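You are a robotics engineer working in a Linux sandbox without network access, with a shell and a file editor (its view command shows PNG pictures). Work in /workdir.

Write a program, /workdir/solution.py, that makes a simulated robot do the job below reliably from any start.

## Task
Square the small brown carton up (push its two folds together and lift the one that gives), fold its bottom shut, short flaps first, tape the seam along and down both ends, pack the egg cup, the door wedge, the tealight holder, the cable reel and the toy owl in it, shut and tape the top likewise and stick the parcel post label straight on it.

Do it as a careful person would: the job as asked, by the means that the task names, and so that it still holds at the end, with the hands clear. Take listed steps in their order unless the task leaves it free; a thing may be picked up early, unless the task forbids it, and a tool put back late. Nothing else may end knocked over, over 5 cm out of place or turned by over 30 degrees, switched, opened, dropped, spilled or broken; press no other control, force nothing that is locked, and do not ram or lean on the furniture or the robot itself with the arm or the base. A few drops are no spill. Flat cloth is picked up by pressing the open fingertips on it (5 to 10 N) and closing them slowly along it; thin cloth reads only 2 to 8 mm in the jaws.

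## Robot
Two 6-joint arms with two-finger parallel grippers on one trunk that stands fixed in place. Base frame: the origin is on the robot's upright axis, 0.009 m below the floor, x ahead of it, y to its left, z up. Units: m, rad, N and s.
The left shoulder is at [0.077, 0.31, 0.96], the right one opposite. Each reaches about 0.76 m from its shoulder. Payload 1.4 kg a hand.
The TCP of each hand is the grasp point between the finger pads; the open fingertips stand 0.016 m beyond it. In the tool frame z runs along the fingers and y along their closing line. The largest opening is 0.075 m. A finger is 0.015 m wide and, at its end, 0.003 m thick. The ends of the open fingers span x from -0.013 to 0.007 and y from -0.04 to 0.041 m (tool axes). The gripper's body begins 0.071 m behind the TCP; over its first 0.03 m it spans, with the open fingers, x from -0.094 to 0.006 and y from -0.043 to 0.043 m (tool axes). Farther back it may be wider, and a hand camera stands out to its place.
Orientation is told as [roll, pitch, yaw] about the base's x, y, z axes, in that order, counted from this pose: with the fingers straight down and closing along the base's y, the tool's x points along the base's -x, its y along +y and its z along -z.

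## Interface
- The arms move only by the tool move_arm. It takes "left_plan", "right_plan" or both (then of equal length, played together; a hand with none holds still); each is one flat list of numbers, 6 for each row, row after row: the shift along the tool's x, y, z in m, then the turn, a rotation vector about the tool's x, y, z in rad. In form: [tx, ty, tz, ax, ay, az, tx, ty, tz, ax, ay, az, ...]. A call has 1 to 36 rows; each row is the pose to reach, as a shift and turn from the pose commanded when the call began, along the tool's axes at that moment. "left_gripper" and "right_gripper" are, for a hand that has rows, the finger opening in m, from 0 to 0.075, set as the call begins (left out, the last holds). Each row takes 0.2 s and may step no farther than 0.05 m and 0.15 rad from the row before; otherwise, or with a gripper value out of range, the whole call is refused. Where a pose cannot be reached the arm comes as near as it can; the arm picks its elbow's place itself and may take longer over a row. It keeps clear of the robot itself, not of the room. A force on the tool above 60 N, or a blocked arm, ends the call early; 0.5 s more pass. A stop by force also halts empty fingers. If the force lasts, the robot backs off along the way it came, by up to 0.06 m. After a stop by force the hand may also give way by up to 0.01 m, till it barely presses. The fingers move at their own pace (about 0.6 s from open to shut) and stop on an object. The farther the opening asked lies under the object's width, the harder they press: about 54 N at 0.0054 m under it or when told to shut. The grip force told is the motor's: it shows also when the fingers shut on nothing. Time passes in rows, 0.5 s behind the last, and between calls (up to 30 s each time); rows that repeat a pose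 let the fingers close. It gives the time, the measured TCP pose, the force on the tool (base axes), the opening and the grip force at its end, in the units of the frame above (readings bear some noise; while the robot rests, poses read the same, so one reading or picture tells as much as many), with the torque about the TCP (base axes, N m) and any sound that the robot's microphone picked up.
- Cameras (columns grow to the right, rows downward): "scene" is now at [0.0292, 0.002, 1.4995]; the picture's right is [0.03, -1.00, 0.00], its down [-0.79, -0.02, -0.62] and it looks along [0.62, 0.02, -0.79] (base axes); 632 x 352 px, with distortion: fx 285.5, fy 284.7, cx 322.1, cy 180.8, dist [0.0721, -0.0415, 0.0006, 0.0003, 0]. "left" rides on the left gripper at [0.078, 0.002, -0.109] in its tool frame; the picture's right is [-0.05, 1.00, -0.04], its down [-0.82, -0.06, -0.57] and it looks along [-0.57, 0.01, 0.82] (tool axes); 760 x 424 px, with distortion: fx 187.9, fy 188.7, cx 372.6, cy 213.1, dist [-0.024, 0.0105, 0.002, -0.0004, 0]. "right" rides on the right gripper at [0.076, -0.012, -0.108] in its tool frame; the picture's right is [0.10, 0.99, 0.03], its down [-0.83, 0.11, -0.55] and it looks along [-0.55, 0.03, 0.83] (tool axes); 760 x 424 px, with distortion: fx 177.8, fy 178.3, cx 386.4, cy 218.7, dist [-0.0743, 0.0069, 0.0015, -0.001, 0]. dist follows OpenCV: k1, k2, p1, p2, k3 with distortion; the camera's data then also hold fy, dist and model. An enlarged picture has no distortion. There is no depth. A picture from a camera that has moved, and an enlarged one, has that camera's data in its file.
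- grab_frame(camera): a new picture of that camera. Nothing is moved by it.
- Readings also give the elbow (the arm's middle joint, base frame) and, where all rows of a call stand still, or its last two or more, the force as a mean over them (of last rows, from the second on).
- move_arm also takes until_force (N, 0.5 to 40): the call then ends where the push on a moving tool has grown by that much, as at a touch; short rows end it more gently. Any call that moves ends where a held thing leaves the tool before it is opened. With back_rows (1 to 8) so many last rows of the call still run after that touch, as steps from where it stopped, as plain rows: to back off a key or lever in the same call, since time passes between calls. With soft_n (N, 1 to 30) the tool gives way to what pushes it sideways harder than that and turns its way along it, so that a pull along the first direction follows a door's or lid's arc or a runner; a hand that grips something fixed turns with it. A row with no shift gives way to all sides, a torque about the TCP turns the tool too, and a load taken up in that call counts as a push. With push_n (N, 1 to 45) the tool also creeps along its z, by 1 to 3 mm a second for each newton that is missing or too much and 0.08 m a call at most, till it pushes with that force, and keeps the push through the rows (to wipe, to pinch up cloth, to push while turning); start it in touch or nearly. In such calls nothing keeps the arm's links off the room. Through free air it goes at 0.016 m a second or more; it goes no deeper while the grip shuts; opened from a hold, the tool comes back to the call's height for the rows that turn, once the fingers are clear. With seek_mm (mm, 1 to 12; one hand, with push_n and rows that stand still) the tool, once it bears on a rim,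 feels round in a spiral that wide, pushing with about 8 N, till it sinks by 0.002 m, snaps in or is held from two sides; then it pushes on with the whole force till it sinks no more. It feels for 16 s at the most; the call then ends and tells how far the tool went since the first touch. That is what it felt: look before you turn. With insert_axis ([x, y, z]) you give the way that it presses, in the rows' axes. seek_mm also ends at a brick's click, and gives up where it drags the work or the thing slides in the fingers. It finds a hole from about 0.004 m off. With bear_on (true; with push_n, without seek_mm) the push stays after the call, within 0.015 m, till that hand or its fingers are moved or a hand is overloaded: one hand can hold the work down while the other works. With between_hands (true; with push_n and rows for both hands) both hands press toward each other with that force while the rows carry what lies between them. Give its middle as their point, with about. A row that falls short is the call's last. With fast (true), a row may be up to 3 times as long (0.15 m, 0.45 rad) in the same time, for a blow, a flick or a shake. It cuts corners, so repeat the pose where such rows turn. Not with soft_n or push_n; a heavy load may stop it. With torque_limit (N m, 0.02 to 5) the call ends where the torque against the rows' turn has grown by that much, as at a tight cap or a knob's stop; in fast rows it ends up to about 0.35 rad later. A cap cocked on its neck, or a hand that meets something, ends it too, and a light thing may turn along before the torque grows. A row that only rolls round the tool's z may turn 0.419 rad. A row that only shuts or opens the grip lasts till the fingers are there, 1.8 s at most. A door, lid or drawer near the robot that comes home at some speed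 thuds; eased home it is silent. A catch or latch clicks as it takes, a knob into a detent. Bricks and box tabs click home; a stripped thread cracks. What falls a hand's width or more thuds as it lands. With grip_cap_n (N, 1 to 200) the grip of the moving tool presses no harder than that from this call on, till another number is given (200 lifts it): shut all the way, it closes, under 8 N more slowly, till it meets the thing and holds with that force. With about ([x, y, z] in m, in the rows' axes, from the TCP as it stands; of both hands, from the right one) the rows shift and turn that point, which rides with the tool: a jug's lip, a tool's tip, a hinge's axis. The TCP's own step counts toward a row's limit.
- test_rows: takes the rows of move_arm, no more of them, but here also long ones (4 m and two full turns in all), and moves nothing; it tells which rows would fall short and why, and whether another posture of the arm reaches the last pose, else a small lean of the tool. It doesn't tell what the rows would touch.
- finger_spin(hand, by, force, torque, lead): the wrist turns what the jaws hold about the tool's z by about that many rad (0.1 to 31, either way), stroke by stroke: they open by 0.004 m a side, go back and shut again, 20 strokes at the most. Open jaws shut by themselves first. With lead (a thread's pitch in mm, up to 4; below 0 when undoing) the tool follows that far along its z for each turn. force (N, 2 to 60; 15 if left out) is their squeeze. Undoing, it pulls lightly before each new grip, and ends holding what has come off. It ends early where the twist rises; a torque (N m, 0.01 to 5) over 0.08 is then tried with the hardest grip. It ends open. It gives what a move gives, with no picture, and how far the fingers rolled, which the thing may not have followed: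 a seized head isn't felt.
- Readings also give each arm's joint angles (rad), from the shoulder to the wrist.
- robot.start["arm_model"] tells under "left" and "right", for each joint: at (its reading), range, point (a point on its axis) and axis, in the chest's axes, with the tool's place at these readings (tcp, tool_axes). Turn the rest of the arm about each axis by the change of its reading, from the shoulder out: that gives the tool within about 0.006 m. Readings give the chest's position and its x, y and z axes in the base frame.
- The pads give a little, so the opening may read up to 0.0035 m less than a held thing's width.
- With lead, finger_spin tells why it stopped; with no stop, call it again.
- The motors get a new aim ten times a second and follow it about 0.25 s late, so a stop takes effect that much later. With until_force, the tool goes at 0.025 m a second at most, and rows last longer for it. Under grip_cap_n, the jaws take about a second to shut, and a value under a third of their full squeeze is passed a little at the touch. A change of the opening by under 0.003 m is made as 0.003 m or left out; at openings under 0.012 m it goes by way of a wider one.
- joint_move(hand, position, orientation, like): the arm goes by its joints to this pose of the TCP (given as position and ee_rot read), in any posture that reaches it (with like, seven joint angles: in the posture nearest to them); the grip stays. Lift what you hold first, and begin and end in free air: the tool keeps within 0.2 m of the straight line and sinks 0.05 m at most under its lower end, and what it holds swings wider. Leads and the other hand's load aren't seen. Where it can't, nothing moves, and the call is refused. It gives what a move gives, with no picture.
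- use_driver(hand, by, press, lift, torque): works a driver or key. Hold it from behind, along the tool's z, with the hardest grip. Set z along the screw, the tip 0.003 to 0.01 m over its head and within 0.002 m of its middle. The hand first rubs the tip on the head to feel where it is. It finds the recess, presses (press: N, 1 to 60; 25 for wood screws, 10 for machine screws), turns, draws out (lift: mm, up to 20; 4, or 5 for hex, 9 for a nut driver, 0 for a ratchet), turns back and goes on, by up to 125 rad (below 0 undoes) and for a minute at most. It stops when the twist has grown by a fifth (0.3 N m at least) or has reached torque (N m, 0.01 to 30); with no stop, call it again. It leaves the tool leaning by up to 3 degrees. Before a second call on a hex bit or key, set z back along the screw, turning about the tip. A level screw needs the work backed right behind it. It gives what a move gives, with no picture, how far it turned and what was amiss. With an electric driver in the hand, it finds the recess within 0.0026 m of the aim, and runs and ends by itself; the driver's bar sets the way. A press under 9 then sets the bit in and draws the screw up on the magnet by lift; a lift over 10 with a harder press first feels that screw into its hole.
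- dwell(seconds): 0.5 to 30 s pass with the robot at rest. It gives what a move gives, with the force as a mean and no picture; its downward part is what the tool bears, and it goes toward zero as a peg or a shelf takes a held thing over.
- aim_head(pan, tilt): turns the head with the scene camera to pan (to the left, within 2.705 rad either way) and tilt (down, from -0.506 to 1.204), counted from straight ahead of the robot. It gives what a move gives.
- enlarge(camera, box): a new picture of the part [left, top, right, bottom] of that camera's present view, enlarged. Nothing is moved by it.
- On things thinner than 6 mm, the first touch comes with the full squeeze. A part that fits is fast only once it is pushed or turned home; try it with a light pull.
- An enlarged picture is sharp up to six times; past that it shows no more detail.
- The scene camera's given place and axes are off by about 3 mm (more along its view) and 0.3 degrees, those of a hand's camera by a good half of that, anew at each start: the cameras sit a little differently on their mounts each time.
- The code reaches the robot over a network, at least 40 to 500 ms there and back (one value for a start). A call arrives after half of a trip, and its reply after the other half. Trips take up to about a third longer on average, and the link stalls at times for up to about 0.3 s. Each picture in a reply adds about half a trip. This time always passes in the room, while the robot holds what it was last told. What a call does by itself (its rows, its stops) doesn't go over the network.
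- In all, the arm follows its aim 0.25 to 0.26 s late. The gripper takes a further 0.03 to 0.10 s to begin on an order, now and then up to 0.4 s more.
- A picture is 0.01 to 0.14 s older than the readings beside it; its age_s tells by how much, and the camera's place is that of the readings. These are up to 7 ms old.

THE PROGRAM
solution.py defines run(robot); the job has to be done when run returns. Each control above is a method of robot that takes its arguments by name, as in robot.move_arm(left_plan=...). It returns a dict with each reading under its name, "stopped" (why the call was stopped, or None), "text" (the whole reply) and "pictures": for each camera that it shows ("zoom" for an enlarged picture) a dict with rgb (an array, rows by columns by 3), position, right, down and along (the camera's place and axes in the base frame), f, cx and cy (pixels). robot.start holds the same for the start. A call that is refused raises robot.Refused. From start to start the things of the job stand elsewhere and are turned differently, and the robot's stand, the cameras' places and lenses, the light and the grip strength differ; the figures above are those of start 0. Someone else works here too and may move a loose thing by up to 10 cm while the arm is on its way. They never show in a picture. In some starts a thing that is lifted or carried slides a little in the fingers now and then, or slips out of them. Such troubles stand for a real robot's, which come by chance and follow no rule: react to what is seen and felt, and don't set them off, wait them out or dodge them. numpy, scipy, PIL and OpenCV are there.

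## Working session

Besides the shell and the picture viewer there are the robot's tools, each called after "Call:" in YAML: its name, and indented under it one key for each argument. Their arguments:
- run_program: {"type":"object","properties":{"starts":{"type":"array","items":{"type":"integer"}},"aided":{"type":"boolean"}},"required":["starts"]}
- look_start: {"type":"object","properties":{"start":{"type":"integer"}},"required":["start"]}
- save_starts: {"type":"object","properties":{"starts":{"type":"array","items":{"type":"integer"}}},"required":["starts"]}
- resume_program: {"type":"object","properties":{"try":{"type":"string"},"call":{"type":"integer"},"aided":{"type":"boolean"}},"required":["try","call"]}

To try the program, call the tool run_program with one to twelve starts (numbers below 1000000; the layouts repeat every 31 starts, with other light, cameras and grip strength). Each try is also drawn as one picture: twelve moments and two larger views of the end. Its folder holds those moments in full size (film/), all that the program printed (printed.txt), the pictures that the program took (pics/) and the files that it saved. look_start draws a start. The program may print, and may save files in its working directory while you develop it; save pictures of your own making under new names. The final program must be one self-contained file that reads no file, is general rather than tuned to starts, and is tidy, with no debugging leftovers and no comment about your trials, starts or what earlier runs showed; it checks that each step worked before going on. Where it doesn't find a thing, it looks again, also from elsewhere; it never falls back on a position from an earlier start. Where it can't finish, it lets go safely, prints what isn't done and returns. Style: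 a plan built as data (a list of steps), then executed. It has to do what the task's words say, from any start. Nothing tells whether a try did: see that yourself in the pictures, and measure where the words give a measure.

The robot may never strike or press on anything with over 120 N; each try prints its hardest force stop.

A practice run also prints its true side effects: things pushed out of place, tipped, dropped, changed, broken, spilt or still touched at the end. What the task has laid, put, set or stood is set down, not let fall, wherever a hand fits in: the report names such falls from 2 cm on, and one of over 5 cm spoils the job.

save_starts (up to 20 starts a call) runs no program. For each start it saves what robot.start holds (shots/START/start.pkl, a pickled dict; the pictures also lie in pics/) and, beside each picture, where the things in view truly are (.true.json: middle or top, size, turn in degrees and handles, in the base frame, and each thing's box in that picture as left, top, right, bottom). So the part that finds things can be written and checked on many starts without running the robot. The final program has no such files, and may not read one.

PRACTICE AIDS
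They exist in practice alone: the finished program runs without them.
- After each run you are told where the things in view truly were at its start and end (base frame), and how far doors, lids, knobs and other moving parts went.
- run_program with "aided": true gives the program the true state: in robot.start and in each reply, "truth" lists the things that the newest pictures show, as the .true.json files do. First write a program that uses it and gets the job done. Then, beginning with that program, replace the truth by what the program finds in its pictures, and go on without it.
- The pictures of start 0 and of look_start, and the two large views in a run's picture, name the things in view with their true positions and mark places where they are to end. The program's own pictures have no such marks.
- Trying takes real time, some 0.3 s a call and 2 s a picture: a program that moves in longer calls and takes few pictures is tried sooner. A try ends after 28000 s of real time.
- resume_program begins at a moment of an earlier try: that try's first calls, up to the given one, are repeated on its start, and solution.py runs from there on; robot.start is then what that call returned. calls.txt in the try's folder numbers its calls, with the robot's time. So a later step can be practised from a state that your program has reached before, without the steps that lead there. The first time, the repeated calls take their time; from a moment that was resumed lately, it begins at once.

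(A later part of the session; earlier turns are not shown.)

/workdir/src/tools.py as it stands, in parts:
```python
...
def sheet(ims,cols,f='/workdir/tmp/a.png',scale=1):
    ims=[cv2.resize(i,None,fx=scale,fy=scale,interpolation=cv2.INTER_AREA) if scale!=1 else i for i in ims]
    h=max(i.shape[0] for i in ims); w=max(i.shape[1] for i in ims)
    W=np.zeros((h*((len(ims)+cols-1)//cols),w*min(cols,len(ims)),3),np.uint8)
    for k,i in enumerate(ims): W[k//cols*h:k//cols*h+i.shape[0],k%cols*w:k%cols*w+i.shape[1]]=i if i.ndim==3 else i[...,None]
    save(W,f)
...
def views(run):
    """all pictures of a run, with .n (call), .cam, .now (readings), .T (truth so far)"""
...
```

Call:
run_program:
  starts: [24,26,14,18,7,10,19,20,23,2,15,30]
  aided: true

```text
start 24: the program ran to its end; ended at 9 s after 10 calls; force stops 0; side effects: none; picture: runs/053_start24/film.png
truly, at the start (base frame, m): small brown carton middle [0.395, -0.141, 0.745], turned -87.0 degrees; egg cup middle [0.504, 0.074, 0.768], turned 45.0 degrees; small brown carton inside top [0.35, -0.144, 0.821], turned -87.0 degrees; door wedge middle [0.489, 0.22, 0.763], turned 176.0 degrees; tealight holder middle [0.516, 0.152, 0.762], turned 101.0 degrees; cable reel middle [0.445, 0.138, 0.759], turned 48.0 degrees; toy owl middle [0.417, 0.086, 0.766], turned 142.0 degrees; parcel post label middle [0.666, -0.142, 0.818], turned -81.0 degrees; small brown carton left bottom flap middle [0.308, -0.111, 0.751], turned to 0.0 degrees (shut 90.0, open 0.0); small brown carton front bottom flap middle [0.306, -0.146, 0.745], turned to 0.0 degrees (shut 90.0, open 0.0); small brown carton left wall middle [0.393, -0.106, 0.751], turned to 2.0 degrees (shut 90.0, open 0.0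); small brown carton back bottom flap middle [0.314, -0.296, 0.754], turned to 0.0 degrees (shut 90.0, open 0.0); small brown carton back wall middle [0.402, -0.291, 0.754], turned to 178.0 degrees (shut 90.0, open 0.0); small brown carton left top flap middle [0.478, -0.102, 0.751], turned to 0.0 degrees (shut 90.0, open 0.0); small brown carton front top flap middle [0.484, -0.137, 0.745], turned to 0.0 degrees (shut 90.0, open 0.0); small brown carton back top flap middle [0.491, -0.287, 0.754], turned to 0.0 degrees (shut 90.0, open 0.0)
truly, at the end (base frame, m): small brown carton middle [0.395, -0.141, 0.745], turned -87.0 degrees; egg cup middle [0.504, 0.074, 0.768], turned 45.0 degrees; small brown carton inside top [0.35, -0.144, 0.821], turned -87.0 degrees; door wedge middle [0.489, 0.22, 0.763], turned 176.0 degrees; tealight holder middle [0.516, 0.152, 0.762], turned 101.0 degrees; cable reel middle [0.445, 0.138, 0.759], turned 48.0 degrees; toy owl middle [0.417, 0.086, 0.766], turned 142.0 degrees; parcel post label middle [0.666, -0.142, 0.818], turned -81.0 degrees; small brown carton back bottom flap middle [0.314, -0.296, 0.754], turned to 0.0 degrees (shut 90.0, open 0.0); small brown carton back wall middle [0.402, -0.291, 0.754], turned to 178.0 degrees (shut 90.0, open 0.0); blue tape gun middle [0.455, -0.568, 0.772], turned -49.0 degrees
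truly, parts that move: small brown carton left bottom flap turns from 90 (shut) to 0 (open) degrees: 0 at the start, 0 to 0 on the way, 0 at the end; small brown carton front bottom flap turns from 90 (shut) to 0 (open) degrees: 0 at the start, 0 to 0 on the way, 0 at the end; small brown carton left wall turns from 90 (shut) to 0 (open) degrees: 2 at the start, 2 to 2 on the way, 2 at the end; small brown carton back bottom flap turns from 90 (shut) to 0 (open) degrees: 0 at the start, 0 to 0 on the way, 0 at the end; small brown carton back wall turns from 90 (shut) to 0 (open) degrees: 178 at the start, 178 to 178 on the way, 178 at the end; small brown carton left top flap turns from 90 (shut) to 0 (open) degrees: 0 at the start, 0 to 0 on the way, 0 at the end; small brown carton front top flap turns from 90 (shut) to 0 (open) degrees: 0 at the start, 0 to 0 on the way, 0 at the end; small brown carton back top flap turns from 90 (shut) to 0 (open) degrees: 0 at the start, 0 to 0 on the way, 0 at the end

start 26: the program ran to its end; ended at 9 s after 10 calls; force stops 0; side effects: none; picture: runs/053_start26/film.png
truly, at the start (base frame, m): small brown carton middle [0.493, -0.22, 0.749], turned -82.0 degrees; egg cup middle [0.583, 0.066, 0.773], turned -121.0 degrees; small brown carton inside top [0.448, -0.227, 0.826], turned -82.0 degrees; door wedge middle [0.723, 0.182, 0.766], turned -21.0 degrees; tealight holder middle [0.641, 0.165, 0.766], turned 80.0 degrees; cable reel middle [0.69, 0.116, 0.765], turned -115.0 degrees; toy owl middle [0.648, 0.03, 0.771], turned -59.0 degrees; parcel post label middle [0.726, -0.19, 0.823], turned -96.0 degrees; small brown carton left bottom flap middle [0.404, -0.197, 0.756], turned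 to 0.0 degrees (shut 90.0, open 0.0); small brown carton front bottom flap middle [0.405, -0.233, 0.749], turned to 0.0 degrees (shut 90.0, open 0.0); small brown carton left wall middle [0.488, -0.186, 0.756], turned to 2.0 degrees (shut 90.0, open 0.0); small brown carton back bottom flap middle [0.426, -0.381, 0.758], turned to 0.0 degrees (shut 90.0, open 0.0); small brown carton back wall middle [0.514, -0.369, 0.758], turned to 178.0 degrees (shut 90.0, open 0.0); small brown carton left top flap middle [0.572, -0.174, 0.756], turned to 0.0 degrees (shut 90.0, open 0.0); small brown carton front top flap middle [0.581, -0.208, 0.749], turned to 0.0 degrees (shut 90.0, open 0.0); small brown carton back top flap middle [0.602, -0.356, 0.758], turned to 0.0 degrees (shut 90.0, open 0.0)
truly, at the end (base frame, m): small brown carton middle [0.493, -0.22, 0.749], turned -82.0 degrees; egg cup middle [0.583, 0.066, 0.773], turned -121.0 degrees; small brown carton inside top [0.448, -0.227, 0.826], turned -82.0 degrees; door wedge middle [0.723, 0.182, 0.766], turned -21.0 degrees; tealight holder middle [0.641, 0.165, 0.766], turned 80.0 degrees; cable reel middle [0.69, 0.116, 0.765], turned -115.0 degrees; toy owl middle [0.648, 0.03, 0.771], turned -59.0 degrees; parcel post label middle [0.726, -0.19, 0.823], turned -96.0 degrees; small brown carton back bottom flap middle [0.426, -0.381, 0.758], turned to 0.0 degrees (shut 90.0, open 0.0); small brown carton right bottom flap middle [0.435, -0.415, 0.752], turned to -0.0 degrees (shut 90.0, open 0.0)
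truly, parts that move: small brown carton left bottom flap turns from 90 (shut) to 0 (open) degrees: 0 at the start, 0 to 0 on the way, 0 at the end; small brown carton front bottom flap turns from 90 (shut) to 0 (open) degrees: 0 at the start, 0 to 0 on the way, 0 at the end; small brown carton left wall turns from 90 (shut) to 0 (open) degrees: 2 at the start, 2 to 2 on the way, 2 at the end; small brown carton back bottom flap turns from 90 (shut) to 0 (open) degrees: 0 at the start, 0 to 0 on the way, 0 at the end; small brown carton back wall turns from 90 (shut) to 0 (open) degrees: 178 at the start, 178 to 178 on the way, 178 at the end; small brown carton left top flap turns from 90 (shut) to 0 (open) degrees: 0 at the start, 0 to 0 on the way, 0 at the end; small brown carton front top flap turns from 90 (shut) to 0 (open) degrees: 0 at the start, 0 to 0 on the way, 0 at the end; small brown carton back top flap turns from 90 (shut) to 0 (open) degrees: 0 at the start, 0 to 0 on the way, 0 at the end

start 14: the program ran to its end; ended at 8 s after 10 calls; force stops 0; side effects: none; picture: runs/053_start14/film.png
truly, at the start (base frame, m): small brown carton middle [0.467, -0.302, 0.741], turned -70.0 degrees; egg cup middle [0.52, -0.054, 0.763], turned 133.0 degrees; small brown carton inside top [0.425, -0.317, 0.818], turned -70.0 degrees; door wedge middle [0.648, 0.027, 0.759], turned -66.0 degrees; tealight holder middle [0.596, -0.036, 0.76], turned 25.0 degrees; cable reel middle [0.563, 0.032, 0.757], turned 98.0 degrees; toy owl middle [0.499, 0.046, 0.763], turned 29.0 degrees; parcel post label middle [0.716, -0.222, 0.815], turned -65.0 degrees; small brown carton left bottom flap middle [0.375, -0.298, 0.748], turned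 to 0.0 degrees (shut 90.0, open 0.0); small brown carton front bottom flap middle [0.384, -0.333, 0.741], turned to 0.0 degrees (shut 90.0, open 0.0); small brown carton left wall middle [0.454, -0.269, 0.748], turned to 2.0 degrees (shut 90.0, open 0.0); small brown carton back bottom flap middle [0.436, -0.473, 0.75], turned to 0.0 degrees (shut 90.0, open 0.0); small brown carton back wall middle [0.519, -0.442, 0.75], turned to 178.0 degrees (shut 90.0, open 0.0); small brown carton left top flap middle [0.534, -0.239, 0.748], turned to 0.0 degrees (shut 90.0, open 0.0); small brown carton front top flap middle [0.55, -0.271, 0.741], turned to 0.0 degrees (shut 90.0, open 0.0); small brown carton back top flap middle [0.602, -0.411, 0.75], turned to 0.0 degrees (shut 90.0, open 0.0)
truly, at the end (base frame, m): small brown carton middle [0.467, -0.302, 0.741], turned -70.0 degrees; egg cup middle [0.52, -0.054, 0.763], turned 133.0 degrees; small brown carton inside top [0.425, -0.317, 0.818], turned -70.0 degrees; door wedge middle [0.648, 0.027, 0.759], turned -66.0 degrees; tealight holder middle [0.596, -0.036, 0.76], turned 25.0 degrees; cable reel middle [0.563, 0.032, 0.757], turned 98.0 degrees; toy owl middle [0.499, 0.046, 0.763], turned 29.0 degrees; parcel post label middle [0.716, -0.222, 0.815], turned -65.0 degrees; small brown carton back bottom flap middle [0.436, -0.473, 0.75], turned to 0.0 degrees (shut 90.0, open 0.0); small brown carton front bottom flap middle [0.384, -0.333, 0.741], turned to 0.0 degrees (shut 90.0, open 0.0); small brown carton right bottom flap middle [0.452, -0.505, 0.744], turned to -0.0 degrees (shut 90.0, open 0.0); small brown carton left bottom flap middle [0.375, -0.298, 0.748], turned to 0.0 degrees (shut 90.0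, open 0.0)
truly, parts that move: small brown carton left bottom flap turns from 90 (shut) to 0 (open) degrees: 0 at the start, 0 to 0 on the way, 0 at the end; small brown carton front bottom flap turns from 90 (shut) to 0 (open) degrees: 0 at the start, 0 to 0 on the way, 0 at the end; small brown carton left wall turns from 90 (shut) to 0 (open) degrees: 2 at the start, 2 to 2 on the way, 2 at the end; small brown carton back bottom flap turns from 90 (shut) to 0 (open) degrees: 0 at the start, 0 to 0 on the way, 0 at the end; small brown carton back wall turns from 90 (shut) to 0 (open) degrees: 178 at the start, 178 to 178 on the way, 178 at the end; small brown carton left top flap turns from 90 (shut) to 0 (open) degrees: 0 at the start, 0 to 0 on the way, 0 at the end; small brown carton front top flap turns from 90 (shut) to 0 (open) degrees: 0 at the start, 0 to 0 on the way, 0 at the end; small brown carton back top flap turns from 90 (shut) to 0 (open) degrees: 0 at the start, 0 to 0 on the way, 0 at the end

start 18: the program ran to its end; ended at 12 s after 10 calls; force stops 0; side effects: none; picture: runs/053_start18/film.png
truly, at the start (base frame, m): small brown carton middle [0.388, -0.151, 0.743], turned -63.0 degrees; egg cup middle [0.429, 0.246, 0.766], turned 152.0 degrees; small brown carton inside top [0.348, -0.171, 0.82], turned -63.0 degrees; door wedge middle [0.377, 0.082, 0.761], turned 142.0 degrees; tealight holder middle [0.422, 0.178, 0.761], turned 115.0 degrees; cable reel middle [0.34, 0.152, 0.758], turned 127.0 degrees; toy owl middle [0.344, 0.244, 0.767], turned -53.0 degrees; parcel post label middle [0.637, -0.014, 0.817], turned -100.0 degrees; small brown carton left bottom flap middle [0.296, -0.158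, 0.75], turned to 0.0 degrees (shut 90.0, open 0.0); small brown carton left wall middle [0.372, -0.12, 0.75], turned to 2.0 degrees (shut 90.0, open 0.0); small brown carton front bottom flap middle [0.309, -0.191, 0.743], turned to 0.0 degrees (shut 90.0, open 0.0); small brown carton left top flap middle [0.448, -0.082, 0.75], turned to 0.0 degrees (shut 90.0, open 0.0); small brown carton front top flap middle [0.467, -0.111, 0.743], turned to 0.0 degrees (shut 90.0, open 0.0); order tray middle [0.378, 0.16, 0.749], turned -1.0 degrees; small brown carton back bottom flap middle [0.376, -0.325, 0.752], turned to 0.0 degrees (shut 90.0, open 0.0); small brown carton back wall middle [0.455, -0.285, 0.752], turned to 178.0 degrees (shut 90.0, open 0.0)
truly, at the end (base frame, m): small brown carton middle [0.388, -0.151, 0.743], turned -63.0 degrees; egg cup middle [0.429, 0.246, 0.766], turned 152.0 degrees; small brown carton inside top [0.348, -0.171, 0.82], turned -63.0 degrees; door wedge middle [0.377, 0.082, 0.761], turned 142.0 degrees; tealight holder middle [0.422, 0.178, 0.761], turned 115.0 degrees; cable reel middle [0.34, 0.152, 0.758], turned 127.0 degrees; toy owl middle [0.344, 0.244, 0.767], turned -53.0 degrees; parcel post label middle [0.637, -0.014, 0.817], turned -100.0 degrees; small brown carton back bottom flap middle [0.376, -0.325, 0.752], turned to 0.0 degrees (shut 90.0, open 0.0); small brown carton right bottom flap middle [0.395, -0.355, 0.746], turned to -0.0 degrees (shut 90.0, open 0.0)
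truly, parts that move: small brown carton left bottom flap turns from 90 (shut) to 0 (open) degrees: 0 at the start, 0 to 0 on the way, 0 at the end; small brown carton left wall turns from 90 (shut) to 0 (open) degrees: 2 at the start, 2 to 2 on the way, 2 at the end; small brown carton front bottom flap turns from 90 (shut) to 0 (open) degrees: 0 at the start, 0 to 0 on the way, 0 at the end; small brown carton left top flap turns from 90 (shut) to 0 (open) degrees: 0 at the start, 0 to 0 on the way, 0 at the end; small brown carton front top flap turns from 90 (shut) to 0 (open) degrees: 0 at the start, 0 to 0 on the way, 0 at the end; small brown carton back bottom flap turns from 90 (shut) to 0 (open) degrees: 0 at the start, 0 to 0 on the way, 0 at the end; small brown carton back wall turns from 90 (shut) to 0 (open) degrees: 178 at the start, 178 to 178 on the way, 178 at the end; small brown carton back top flap turns from 90 (shut) to 0 (open) degrees: 0 at the start, 0 to 0 on the way, 0 at the end

start 7: the program ran to its end; ended at 9 s after 10 calls; force stops 0; side effects: none; picture: runs/053_start7/film.png
truly, at the start (base frame, m): small brown carton middle [0.413, -0.189, 0.741], turned -119.0 degrees; egg cup middle [0.413, 0.156, 0.764], turned 114.0 degrees; small brown carton inside top [0.374, -0.167, 0.818], turned -119.0 degrees; door wedge middle [0.425, 0.228, 0.759], turned -5.0 degrees; tealight holder middle [0.503, 0.107, 0.758], turned 173.0 degrees; cable reel middle [0.49, 0.177, 0.755], turned -173.0 degrees; toy owl middle [0.45, 0.077, 0.764], turned 8.0 degrees; parcel post label middle [0.629, -0.154, 0.814], turned -96.0 degrees; small brown carton left bottom flap middle [0.356, -0.117, 0.747], turned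 to 0.0 degrees (shut 90.0, open 0.0); small brown carton front bottom flap middle [0.335, -0.145, 0.741], turned to 0.0 degrees (shut 90.0, open 0.0); small brown carton back bottom flap middle [0.262, -0.276, 0.75], turned to 0.0 degrees (shut 90.0, open 0.0); small brown carton left wall middle [0.43, -0.158, 0.747], turned to 2.0 degrees (shut 90.0, open 0.0); small brown carton back wall middle [0.339, -0.319, 0.75], turned to 178.0 degrees (shut 90.0, open 0.0); small brown carton right bottom flap middle [0.248, -0.308, 0.744], turned to -0.0 degrees (shut 90.0, open 0.0); small brown carton left top flap middle [0.504, -0.2, 0.747], turned to 0.0 degrees (shut 90.0, open 0.0); small brown carton front top flap middle [0.49, -0.232, 0.741], turned to 0.0 degrees (shut 90.0, open 0.0)
truly, at the end (base frame, m): small brown carton middle [0.413, -0.189, 0.741], turned -119.0 degrees; egg cup middle [0.413, 0.156, 0.764], turned 114.0 degrees; small brown carton inside top [0.374, -0.167, 0.818], turned -119.0 degrees; door wedge middle [0.425, 0.228, 0.759], turned -5.0 degrees; tealight holder middle [0.503, 0.107, 0.758], turned 173.0 degrees; cable reel middle [0.49, 0.177, 0.755], turned -173.0 degrees; toy owl middle [0.45, 0.077, 0.764], turned 8.0 degrees; parcel post label middle [0.629, -0.154, 0.814], turned -96.0 degrees; small brown carton right bottom flap middle [0.248, -0.308, 0.744], turned to -0.0 degrees (shut 90.0, open 0.0); small brown carton right wall middle [0.322, -0.35, 0.744], turned to 2.0 degrees (shut 90.0, open 0.0); small brown carton back bottom flap middle [0.262, -0.276, 0.75], turned to 0.0 degrees (shut 90.0, open 0.0); small brown carton back wall middle [0.339, -0.319, 0.75], turned to 178.0 degrees (shut 90.0, open 0.0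); small brown carton right top flap middle [0.396, -0.392, 0.744], turned to -0.0 degrees (shut 90.0, open 0.0); small brown carton back top flap middle [0.417, -0.363, 0.75], turned to 0.0 degrees (shut 90.0, open 0.0)
truly, parts that move: small brown carton left bottom flap turns from 90 (shut) to 0 (open) degrees: 0 at the start, 0 to 0 on the way, 0 at the end; small brown carton front bottom flap turns from 90 (shut) to 0 (open) degrees: 0 at the start, 0 to 0 on the way, 0 at the end; small brown carton back bottom flap turns from 90 (shut) to 0 (open) degrees: 0 at the start, 0 to 0 on the way, 0 at the end; small brown carton left wall turns from 90 (shut) to 0 (open) degrees: 2 at the start, 2 to 2 on the way, 2 at the end; small brown carton back wall turns from 90 (shut) to 0 (open) degrees: 178 at the start, 178 to 178 on the way, 178 at the end; small brown carton right bottom flap turns from 90 (shut) to 0 (open) degrees: -0 at the start, -0 to -0 on the way, -0 at the end; small brown carton left top flap turns from 90 (shut) to 0 (open) degrees: 0 at the start, 0 to 0 on the way, 0 at the end; small brown carton front top flap turns from 90 (shut) to 0 (open) degrees: 0 at the start, 0 to 0 on the way, 0 at the end

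start 10: the program ran to its end; ended at 10 s after 10 calls; force stops 0; side effects: none; picture: runs/053_start10/film.png
truly, at the start (base frame, m): small brown carton middle [0.395, -0.265, 0.738], turned -105.0 degrees; egg cup middle [0.377, 0.096, 0.759], turned 172.0 degrees; small brown carton inside top [0.352, -0.254, 0.814], turned -105.0 degrees; door wedge middle [0.533, 0.141, 0.756], turned 92.0 degrees; tealight holder middle [0.451, 0.164, 0.755], turned -132.0 degrees; cable reel middle [0.442, 0.072, 0.752], turned 114.0 degrees; toy owl middle [0.388, 0.149, 0.76], turned -179.0 degrees; parcel post label middle [0.674, -0.197, 0.811], turned -82.0 degrees; small brown carton left bottom flap middle [0.322, -0.21, 0.744], turned to 0.0 degrees (shut 90.0, open 0.0); small brown carton front bottom flap middle [0.309, -0.243, 0.738], turned to 0.0 degrees (shut 90.0, open 0.0); small brown carton left wall middle [0.404, -0.231, 0.744], turned to 2.0 degrees (shut 90.0, open 0.0); small brown carton back bottom flap middle [0.271, -0.388, 0.747], turned to 0.0 degrees (shut 90.0, open 0.0); small brown carton back wall middle [0.357, -0.41, 0.747], turned to 178.0 degrees (shut 90.0, open 0.0); small brown carton left top flap middle [0.486, -0.253, 0.744], turned to 0.0 degrees (shut 90.0, open 0.0); small brown carton front top flap middle [0.481, -0.288, 0.738], turned to 0.0 degrees (shut 90.0, open 0.0); small brown carton back top flap middle [0.443, -0.433, 0.747], turned to 0.0 degrees (shut 90.0, open 0.0)
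truly, at the end (base frame, m): small brown carton middle [0.395, -0.265, 0.738], turned -105.0 degrees; egg cup middle [0.377, 0.096, 0.759], turned 172.0 degrees; small brown carton inside top [0.352, -0.254, 0.814], turned -105.0 degrees; door wedge middle [0.533, 0.141, 0.756], turned 92.0 degrees; tealight holder middle [0.451, 0.164, 0.755], turned -132.0 degrees; cable reel middle [0.442, 0.072, 0.752], turned 114.0 degrees; toy owl middle [0.388, 0.149, 0.76], turned -179.0 degrees; parcel post label middle [0.674, -0.197, 0.811], turned -82.0 degrees; small brown carton back bottom flap middle [0.271, -0.388, 0.747], turned to 0.0 degrees (shut 90.0, open 0.0); small brown carton back wall middle [0.357, -0.41, 0.747], turned to 178.0 degrees (shut 90.0, open 0.0); small brown carton back top flap middle [0.443, -0.433, 0.747], turned to 0.0 degrees (shut 90.0, open 0.0); small brown carton front bottom flap middle [0.309, -0.243, 0.738], turned to 0.0 degrees (shut 90.0, open 0.0)
truly, parts that move: small brown carton left bottom flap turns from 90 (shut) to 0 (open) degrees: 0 at the start, 0 to 0 on the way, 0 at the end; small brown carton front bottom flap turns from 90 (shut) to 0 (open) degrees: 0 at the start, 0 to 0 on the way, 0 at the end; small brown carton left wall turns from 90 (shut) to 0 (open) degrees: 2 at the start, 2 to 2 on the way, 2 at the end; small brown carton back bottom flap turns from 90 (shut) to 0 (open) degrees: 0 at the start, 0 to 0 on the way, 0 at the end; small brown carton back wall turns from 90 (shut) to 0 (open) degrees: 178 at the start, 178 to 178 on the way, 178 at the end; small brown carton left top flap turns from 90 (shut) to 0 (open) degrees: 0 at the start, 0 to 0 on the way, 0 at the end; small brown carton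 front top flap turns from 90 (shut) to 0 (open) degrees: 0 at the start, 0 to 0 on the way, 0 at the end; small brown carton back top flap turns from 90 (shut) to 0 (open) degrees: 0 at the start, 0 to 0 on the way, 0 at the end

start 19: the program ran to its end; ended at 12 s after 10 calls; force stops 0; side effects: none; picture: runs/053_start19/film.png
truly, at the start (base frame, m): small brown carton middle [0.545, -0.185, 0.736], turned -103.0 degrees; egg cup middle [0.646, 0.052, 0.76], turned -55.0 degrees; small brown carton inside top [0.501, -0.175, 0.813], turned -103.0 degrees; door wedge middle [0.555, 0.172, 0.755], turned 19.0 degrees; tealight holder middle [0.563, 0.109, 0.753], turned 134.0 degrees; cable reel middle [0.629, 0.117, 0.751], turned -73.0 degrees; toy owl middle [0.587, 0.05, 0.757], turned 126.0 degrees; parcel post label middle [0.755, -0.122, 0.81], turned -89.0 degrees; small brown carton back bottom flap middle [0.424, -0.31, 0.746], turned to 0.0 degrees (shut 90.0, open 0.0); small brown carton front bottom flap middle [0.458, -0.164, 0.736], turned to 0.0 degrees (shut 90.0, open 0.0); small brown carton right bottom flap middle [0.42, -0.345, 0.739], turned to -0.0 degrees (shut 90.0, open 0.0); small brown carton left bottom flap middle [0.47, -0.131, 0.743], turned to 0.0 degrees (shut 90.0, open 0.0); small brown carton back wall middle [0.51, -0.331, 0.746], turned to 178.0 degrees (shut 90.0, open 0.0); small brown carton left wall middle [0.553, -0.151, 0.743], turned to 2.0 degrees (shut 90.0, open 0.0); small brown carton back top flap middle [0.597, -0.351, 0.746], turned to 0.0 degrees (shut 90.0, open 0.0); small brown carton front top flap middle [0.631, -0.205, 0.736], turned to 0.0 degrees (shut 90.0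, open 0.0)
truly, at the end (base frame, m): small brown carton middle [0.545, -0.185, 0.736], turned -103.0 degrees; egg cup middle [0.646, 0.052, 0.76], turned -55.0 degrees; small brown carton inside top [0.501, -0.175, 0.813], turned -103.0 degrees; door wedge middle [0.555, 0.172, 0.755], turned 19.0 degrees; tealight holder middle [0.563, 0.109, 0.753], turned 134.0 degrees; cable reel middle [0.629, 0.117, 0.751], turned -73.0 degrees; toy owl middle [0.587, 0.05, 0.757], turned 126.0 degrees; parcel post label middle [0.755, -0.122, 0.81], turned -89.0 degrees; small brown carton right bottom flap middle [0.42, -0.345, 0.739], turned to -0.0 degrees (shut 90.0, open 0.0)
truly, parts that move: small brown carton back bottom flap turns from 90 (shut) to 0 (open) degrees: 0 at the start, 0 to 0 on the way, 0 at the end; small brown carton front bottom flap turns from 90 (shut) to 0 (open) degrees: 0 at the start, 0 to 0 on the way, 0 at the end; small brown carton right bottom flap turns from 90 (shut) to 0 (open) degrees: -0 at the start, -0 to -0 on the way, -0 at the end; small brown carton left bottom flap turns from 90 (shut) to 0 (open) degrees: 0 at the start, 0 to 0 on the way, 0 at the end; small brown carton back wall turns from 90 (shut) to 0 (open) degrees: 178 at the start, 178 to 178 on the way, 178 at the end; small brown carton left wall turns from 90 (shut) to 0 (open) degrees: 2 at the start, 2 to 2 on the way, 2 at the end; small brown carton back top flap turns from 90 (shut) to 0 (open) degrees: 0 at the start, 0 to 0 on the way, 0 at the end; small brown carton front top flap turns from 90 (shut) to 0 (open) degrees: 0 at the start, 0 to 0 on the way, 0 at the end

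start 20: the program ran to its end; ended at 10 s after 10 calls; force stops 0; side effects: none; picture: runs/053_start20/film.png
truly, at the start (base frame, m): small brown carton middle [0.351, -0.098, 0.746], turned -98.0 degrees; egg cup middle [0.352, 0.22, 0.771], turned 21.0 degrees; small brown carton inside top [0.306, -0.092, 0.823], turned -98.0 degrees; door wedge middle [0.406, 0.273, 0.764], turned -23.0 degrees; tealight holder middle [0.427, 0.113, 0.764], turned -125.0 degrees; cable reel middle [0.438, 0.178, 0.762], turned -116.0 degrees; toy owl middle [0.334, 0.115, 0.769], turned 112.0 degrees; parcel post label middle [0.641, -0.017, 0.82], turned -82.0 degrees; small brown carton left wall middle [0.355, -0.063, 0.753], turned to 2.0 degrees (shut 90.0, open 0.0); small brown carton left bottom flap middle [0.271, -0.051, 0.753], turned to 0.0 degrees (shut 90.0, open 0.0); small brown carton front bottom flap middle [0.263, -0.086, 0.746], turned to 0.0 degrees (shut 90.0, open 0.0); small brown carton left top flap middle [0.439, -0.074, 0.753], turned to 0.0 degrees (shut 90.0, open 0.0); small brown carton front top flap middle [0.439, -0.11, 0.746], turned to 0.0 degrees (shut 90.0, open 0.0); small brown carton back wall middle [0.33, -0.246, 0.755], turned to 178.0 degrees (shut 90.0, open 0.0); small brown carton back bottom flap middle [0.242, -0.234, 0.755], turned to 0.0 degrees (shut 90.0, open 0.0); small brown carton back top flap middle [0.418, -0.258, 0.755], turned to 0.0 degrees (shut 90.0, open 0.0)
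truly, at the end (base frame, m): small brown carton middle [0.351, -0.098, 0.746], turned -98.0 degrees; egg cup middle [0.352, 0.22, 0.771], turned 21.0 degrees; small brown carton inside top [0.306, -0.092, 0.823], turned -98.0 degrees; door wedge middle [0.406, 0.273, 0.764], turned -23.0 degrees; tealight holder middle [0.427, 0.113, 0.764], turned -125.0 degrees; cable reel middle [0.438, 0.178, 0.762], turned -116.0 degrees; toy owl middle [0.334, 0.115, 0.769], turned 112.0 degrees; parcel post label middle [0.641, -0.017, 0.82], turned -82.0 degrees; small brown carton right bottom flap middle [0.242, -0.27, 0.749], turned to -0.0 degrees (shut 90.0, open 0.0); small brown carton back bottom flap middle [0.242, -0.234, 0.755], turned to 0.0 degrees (shut 90.0, open 0.0); blue tape gun middle [0.429, -0.537, 0.773], turned -53.0 degrees; small brown carton right wall middle [0.326, -0.281, 0.749], turned to 2.0 degrees (shut 90.0, open 0.0); small brown carton back wall middle [0.33, -0.246, 0.755], turned to 178.0 degrees (shut 90.0, open 0.0)
truly, parts that move: small brown carton left wall turns from 90 (shut) to 0 (open) degrees: 2 at the start, 2 to 2 on the way, 2 at the end; small brown carton left bottom flap turns from 90 (shut) to 0 (open) degrees: 0 at the start, 0 to 0 on the way, 0 at the end; small brown carton front bottom flap turns from 90 (shut) to 0 (open) degrees: 0 at the start, 0 to 0 on the way, 0 at the end; small brown carton left top flap turns from 90 (shut) to 0 (open) degrees: 0 at the start, 0 to 0 on the way, 0 at the end; small brown carton front top flap turns from 90 (shut) to 0 (open) degrees: 0 at the start, 0 to 0 on the way, 0 at the end; small brown carton back wall turns from 90 (shut) to 0 (open) degrees: 178 at the start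, 178 to 178 on the way, 178 at the end; small brown carton back bottom flap turns from 90 (shut) to 0 (open) degrees: 0 at the start, 0 to 0 on the way, 0 at the end; small brown carton back top flap turns from 90 (shut) to 0 (open) degrees: 0 at the start, 0 to 0 on the way, 0 at the end

start 23: the program crashed; ended at 6 s after 4 calls; force stops 0; side effects: none; picture: runs/053_start23/film.png
truly, at the start (base frame, m): egg cup middle [0.573, 0.132, 0.761], turned -161.0 degrees; small brown carton inside top [0.446, -0.142, 0.816], turned -108.0 degrees; door wedge middle [0.49, 0.157, 0.756], turned 135.0 degrees; tealight holder middle [0.637, 0.215, 0.758], turned -145.0 degrees; cable reel middle [0.537, 0.188, 0.753], turned 13.0 degrees; toy owl middle [0.658, 0.153, 0.761], turned 85.0 degrees; parcel post label middle [0.754, -0.112, 0.812], turned -123.0 degrees; small brown carton front bottom flap middle [0.404, -0.128, 0.739], turned to 0.0 degrees (shut 90.0, open 0.0); small brown carton left bottom flap middle [0.418, -0.096, 0.745], turned to 0.0 degrees (shut 90.0, open 0.0); small brown carton back bottom flap middle [0.357, -0.271, 0.748], turned to 0.0 degrees (shut 90.0, open 0.0); small brown carton left wall middle [0.499, -0.122, 0.745], turned to 2.0 degrees (shut 90.0, open 0.0); small brown carton back wall middle [0.442, -0.298, 0.748], turned to 178.0 degrees (shut 90.0, open 0.0); small brown carton front top flap middle [0.573, -0.183, 0.739], turned to 0.0 degrees (shut 90.0, open 0.0); small brown carton left top flap middle [0.58, -0.149, 0.745], turned to 0.0 degrees (shut 90.0, open 0.0); small brown carton back top flap middle [0.526, -0.326, 0.748], turned to 0.0 degrees (shut 90.0, open 0.0); order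 tray middle [0.566, 0.157, 0.745], turned -77.0 degrees
truly, at the end (base frame, m): egg cup middle [0.573, 0.132, 0.761], turned -161.0 degrees; small brown carton inside top [0.446, -0.142, 0.816], turned -108.0 degrees; door wedge middle [0.49, 0.157, 0.756], turned 135.0 degrees; tealight holder middle [0.637, 0.215, 0.758], turned -145.0 degrees; cable reel middle [0.537, 0.188, 0.753], turned 13.0 degrees; toy owl middle [0.658, 0.153, 0.761], turned 85.0 degrees; parcel post label middle [0.754, -0.112, 0.812], turned -123.0 degrees; small brown carton right bottom flap middle [0.35, -0.305, 0.741], turned to -0.0 degrees (shut 90.0, open 0.0); small brown carton back bottom flap middle [0.357, -0.271, 0.748], turned to 0.0 degrees (shut 90.0, open 0.0)
truly, parts that move: small brown carton front bottom flap turns from 90 (shut) to 0 (open) degrees: 0 at the start, 0 to 0 on the way, 0 at the end; small brown carton left bottom flap turns from 90 (shut) to 0 (open) degrees: 0 at the start, 0 to 0 on the way, 0 at the end; small brown carton back bottom flap turns from 90 (shut) to 0 (open) degrees: 0 at the start, 0 to 0 on the way, 0 at the end; small brown carton left wall turns from 90 (shut) to 0 (open) degrees: 2 at the start, 2 to 2 on the way, 2 at the end; small brown carton back wall turns from 90 (shut) to 0 (open) degrees: 178 at the start, 178 to 178 on the way, 178 at the end; small brown carton front top flap turns from 90 (shut) to 0 (open) degrees: 0 at the start, 0 to 0 on the way, 0 at the end; small brown carton left top flap turns from 90 (shut) to 0 (open) degrees: 0 at the start, 0 to 0 on the way, 0 at the end; small brown carton back top flap turns from 90 (shut) to 0 (open) degrees: 0 at the start, 0 to 0 on the way, 0 at the end
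Traceback (most recent call last):
  File "solution.py", line 1492, in run
    c=g.T['carton']; b.view_of(vec(*c['centre'])+0.075*heading(c['yaw']*DEG),.42)
      ~~~^^^^^^^^^^
KeyError: 'carton'

start 2: the program ran to its end; ended at 9 s after 10 calls; force stops 0; side effects: none; picture: runs/053_start2/film.png
truly, at the start (base frame, m): small brown carton middle [0.43, -0.085, 0.739], turned -68.0 degrees; egg cup middle [0.382, 0.135, 0.763], turned -155.0 degrees; small brown carton inside top [0.388, -0.102, 0.815], turned -68.0 degrees; door wedge middle [0.436, 0.265, 0.758], turned -69.0 degrees; tealight holder middle [0.434, 0.175, 0.757], turned -117.0 degrees; cable reel middle [0.381, 0.214, 0.753], turned -17.0 degrees; toy owl middle [0.312, 0.195, 0.761], turned -76.0 degrees; parcel post label middle [0.653, -0.005, 0.812], turned -61.0 degrees; small brown carton left bottom flap middle [0.338, -0.084, 0.745], turned to 0.0 degrees (shut 90.0, open 0.0); small brown carton front bottom flap middle [0.347, -0.118, 0.739], turned to 0.0 degrees (shut 90.0, open 0.0); small brown carton left wall middle [0.416, -0.052, 0.745], turned to 2.0 degrees (shut 90.0, open 0.0); small brown carton back bottom flap middle [0.404, -0.257, 0.748], turned to 0.0 degrees (shut 90.0, open 0.0); small brown carton back wall middle [0.486, -0.223, 0.748], turned to 178.0 degrees (shut 90.0, open 0.0); small brown carton left top flap middle [0.495, -0.02, 0.745], turned to 0.0 degrees (shut 90.0, open 0.0); small brown carton front top flap middle [0.512, -0.051, 0.739], turned to 0.0 degrees (shut 90.0, open 0.0); small brown carton back top flap middle [0.569, -0.19, 0.748], turned to 0.0 degrees (shut 90.0, open 0.0)
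truly, at the end (base frame, m): small brown carton middle [0.43, -0.085, 0.739], turned -68.0 degrees; egg cup middle [0.382, 0.135, 0.763], turned -155.0 degrees; small brown carton inside top [0.388, -0.102, 0.815], turned -68.0 degrees; door wedge middle [0.436, 0.265, 0.758], turned -69.0 degrees; tealight holder middle [0.434, 0.175, 0.757], turned -117.0 degrees; cable reel middle [0.381, 0.214, 0.753], turned -17.0 degrees; toy owl middle [0.312, 0.195, 0.761], turned -76.0 degrees; parcel post label middle [0.653, -0.005, 0.812], turned -61.0 degrees
truly, parts that move: small brown carton left bottom flap turns from 90 (shut) to 0 (open) degrees: 0 at the start, 0 to 0 on the way, 0 at the end; small brown carton front bottom flap turns from 90 (shut) to 0 (open) degrees: 0 at the start, 0 to 0 on the way, 0 at the end; small brown carton left wall turns from 90 (shut) to 0 (open) degrees: 2 at the start, 2 to 2 on the way, 2 at the end; small brown carton back bottom flap turns from 90 (shut) to 0 (open) degrees: 0 at the start, 0 to 0 on the way, 0 at the end; small brown carton back wall turns from 90 (shut) to 0 (open) degrees: 178 at the start, 178 to 178 on the way, 178 at the end; small brown carton left top flap turns from 90 (shut) to 0 (open) degrees: 0 at the start, 0 to 0 on the way, 0 at the end; small brown carton front top flap turns from 90 (shut) to 0 (open) degrees: 0 at the start, 0 to 0 on the way, 0 at the end; small brown carton back top flap turns from 90 (shut) to 0 (open) degrees: 0 at the start, 0 to 0 on the way, 0 at the end

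start 15: the program ran to its end; ended at 9 s after 10 calls; force stops 0; side effects: none; picture: runs/053_start15/film.png
truly, at the start (base frame, m): small brown carton middle [0.389, -0.275, 0.742], turned -73.0 degrees; egg cup middle [0.556, 0.099, 0.765], turned -60.0 degrees; small brown carton inside top [0.347, -0.288, 0.819], turned -73.0 degrees; door wedge middle [0.403, 0.051, 0.76], turned -92.0 degrees; tealight holder middle [0.496, 0.106, 0.759], turned 110.0 degrees; cable reel middle [0.474, 0.04, 0.757], turned 30.0 degrees; toy owl middle [0.565, 0.021, 0.763], turned 128.0 degrees; parcel post label middle [0.657, -0.181, 0.815], turned -59.0 degrees; small brown carton front bottom flap middle [0.304, -0.301, 0.742], turned to 0.0 degrees (shut 90.0, open 0.0); small brown carton left bottom flap middle [0.298, -0.266, 0.749], turned to 0.0 degrees (shut 90.0, open 0.0); small brown carton back bottom flap middle [0.347, -0.444, 0.751], turned to 0.0 degrees (shut 90.0, open 0.0); small brown carton left wall middle [0.379, -0.241, 0.749], turned to 2.0 degrees (shut 90.0, open 0.0); small brown carton back wall middle [0.432, -0.419, 0.751], turned to 178.0 degrees (shut 90.0, open 0.0); small brown carton front top flap middle [0.474, -0.25, 0.742], turned to 0.0 degrees (shut 90.0, open 0.0); small brown carton left top flap middle [0.461, -0.217, 0.749], turned to 0.0 degrees (shut 90.0, open 0.0); small brown carton back top flap middle [0.517, -0.393, 0.751], turned to 0.0 degrees (shut 90.0, open 0.0)
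truly, at the end (base frame, m): small brown carton middle [0.389, -0.275, 0.742], turned -73.0 degrees; egg cup middle [0.556, 0.099, 0.765], turned -60.0 degrees; small brown carton inside top [0.347, -0.288, 0.819], turned -73.0 degrees; door wedge middle [0.403, 0.051, 0.76], turned -92.0 degrees; tealight holder middle [0.496, 0.106, 0.759], turned 110.0 degrees; cable reel middle [0.474, 0.04, 0.757], turned 30.0 degrees; toy owl middle [0.565, 0.021, 0.763], turned 128.0 degrees; parcel post label middle [0.657, -0.181, 0.815], turned -59.0 degrees; small brown carton back bottom flap middle [0.347, -0.444, 0.751], turned to 0.0 degrees (shut 90.0, open 0.0); small brown carton front bottom flap middle [0.304, -0.301, 0.742], turned to 0.0 degrees (shut 90.0, open 0.0); small brown carton left bottom flap middle [0.298, -0.266, 0.749], turned to 0.0 degrees (shut 90.0, open 0.0); small brown carton back wall middle [0.432, -0.419, 0.751], turned to 178.0 degrees (shut 90.0, open 0.0)
truly, parts that move: small brown carton front bottom flap turns from 90 (shut) to 0 (open) degrees: 0 at the start, 0 to 0 on the way, 0 at the end; small brown carton left bottom flap turns from 90 (shut) to 0 (open) degrees: 0 at the start, 0 to 0 on the way, 0 at the end; small brown carton back bottom flap turns from 90 (shut) to 0 (open) degrees: 0 at the start, 0 to 0 on the way, 0 at the end; small brown carton left wall turns from 90 (shut) to 0 (open) degrees: 2 at the start, 2 to 2 on the way, 2 at the end; small brown carton back wall turns from 90 (shut) to 0 (open) degrees: 178 at the start, 178 to 178 on the way, 178 at the end; small brown carton front top flap turns from 90 (shut) to 0 (open) degrees: 0 at the start, 0 to 0 on the way, 0 at the end; small brown carton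 left top flap turns from 90 (shut) to 0 (open) degrees: 0 at the start, 0 to 0 on the way, 0 at the end; small brown carton back top flap turns from 90 (shut) to 0 (open) degrees: 0 at the start, 0 to 0 on the way, 0 at the end

start 30: the program ran to its end; ended at 10 s after 10 calls; force stops 0; side effects: none; picture: runs/053_start30/film.png
truly, at the start (base frame, m): small brown carton middle [0.461, -0.049, 0.742], turned -92.0 degrees; egg cup middle [0.553, 0.235, 0.765], turned 95.0 degrees; small brown carton inside top [0.416, -0.047, 0.818], turned -92.0 degrees; door wedge middle [0.646, 0.319, 0.761], turned 136.0 degrees; tealight holder middle [0.558, 0.305, 0.76], turned 80.0 degrees; cable reel middle [0.612, 0.268, 0.756], turned -44.0 degrees; toy owl middle [0.495, 0.26, 0.763], turned -51.0 degrees; parcel post label middle [0.695, 0.044, 0.815], turned -86.0 degrees; small brown carton front bottom flap middle [0.372, -0.046, 0.742], turned to 0.0 degrees (shut 90.0, open 0.0); small brown carton left bottom flap middle [0.377, -0.011, 0.748], turned to 0.0 degrees (shut 90.0, open 0.0); small brown carton back bottom flap middle [0.366, -0.195, 0.751], turned to 0.0 degrees (shut 90.0, open 0.0); small brown carton left wall middle [0.462, -0.014, 0.748], turned to 2.0 degrees (shut 90.0, open 0.0); order tray middle [0.586, 0.286, 0.748], turned 127.0 degrees; small brown carton back wall middle [0.455, -0.199, 0.751], turned to 178.0 degrees (shut 90.0, open 0.0); small brown carton left top flap middle [0.547, -0.017, 0.748], turned to 0.0 degrees (shut 90.0, open 0.0); small brown carton front top flap middle [0.549, -0.052, 0.742], turned to 0.0 degrees (shut 90.0, open 0.0)
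truly, at the end (base frame, m): small brown carton middle [0.461, -0.049, 0.742], turned -92.0 degrees; egg cup middle [0.553, 0.235, 0.765], turned 95.0 degrees; small brown carton inside top [0.416, -0.047, 0.818], turned -92.0 degrees; door wedge middle [0.646, 0.319, 0.761], turned 136.0 degrees; tealight holder middle [0.558, 0.305, 0.76], turned 80.0 degrees; cable reel middle [0.612, 0.268, 0.756], turned -44.0 degrees; toy owl middle [0.495, 0.26, 0.763], turned -51.0 degrees; parcel post label middle [0.695, 0.044, 0.815], turned -86.0 degrees
truly, parts that move: small brown carton front bottom flap turns from 90 (shut) to 0 (open) degrees: 0 at the start, 0 to 0 on the way, 0 at the end; small brown carton left bottom flap turns from 90 (shut) to 0 (open) degrees: 0 at the start, 0 to 0 on the way, 0 at the end; small brown carton back bottom flap turns from 90 (shut) to 0 (open) degrees: 0 at the start, 0 to 0 on the way, 0 at the end; small brown carton left wall turns from 90 (shut) to 0 (open) degrees: 2 at the start, 2 to 2 on the way, 2 at the end; small brown carton back wall turns from 90 (shut) to 0 (open) degrees: 178 at the start, 178 to 178 on the way, 178 at the end; small brown carton left top flap turns from 90 (shut) to 0 (open) degrees: 0 at the start, 0 to 0 on the way, 0 at the end; small brown carton front top flap turns from 90 (shut) to 0 (open) degrees: 0 at the start, 0 to 0 on the way, 0 at the end; small brown carton back top flap turns from 90 (shut) to 0 (open) degrees: 0 at the start, 0 to 0 on the way, 0 at the end
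```

```bash
cd /workdir; cat > tmp/v.py <<'E'
import sys; sys.path.insert(0,'/workdir/src')
from tools import *
ims=[]
for s in (24,18,14,19):
    vs=[v for v in views('053_start%d'%s) if v.cam=='scene']
    ims+=[vs[k].rgb for k in (5,2,3,4)]
    print(s,[k for k in vs[-1].T if 'flap' not in k and 'wall' not in k])
sheet(ims,4,scale=.75)
E
python3 tmp/v.py
```

```text
24 ['carton', 'egg cup', 'inside', 'door wedge', 'tealight holder', 'cable reel', 'toy owl', 'parcel post label', 'blue tape gun']
18 ['carton', 'egg cup', 'inside', 'door wedge', 'tealight holder', 'cable reel', 'toy owl', 'parcel post label']
14 ['carton', 'egg cup', 'inside', 'door wedge', 'tealight holder', 'cable reel', 'toy owl', 'parcel post label']
19 ['carton', 'egg cup', 'inside', 'door wedge', 'tealight holder', 'cable reel', 'toy owl', 'parcel post label']
```

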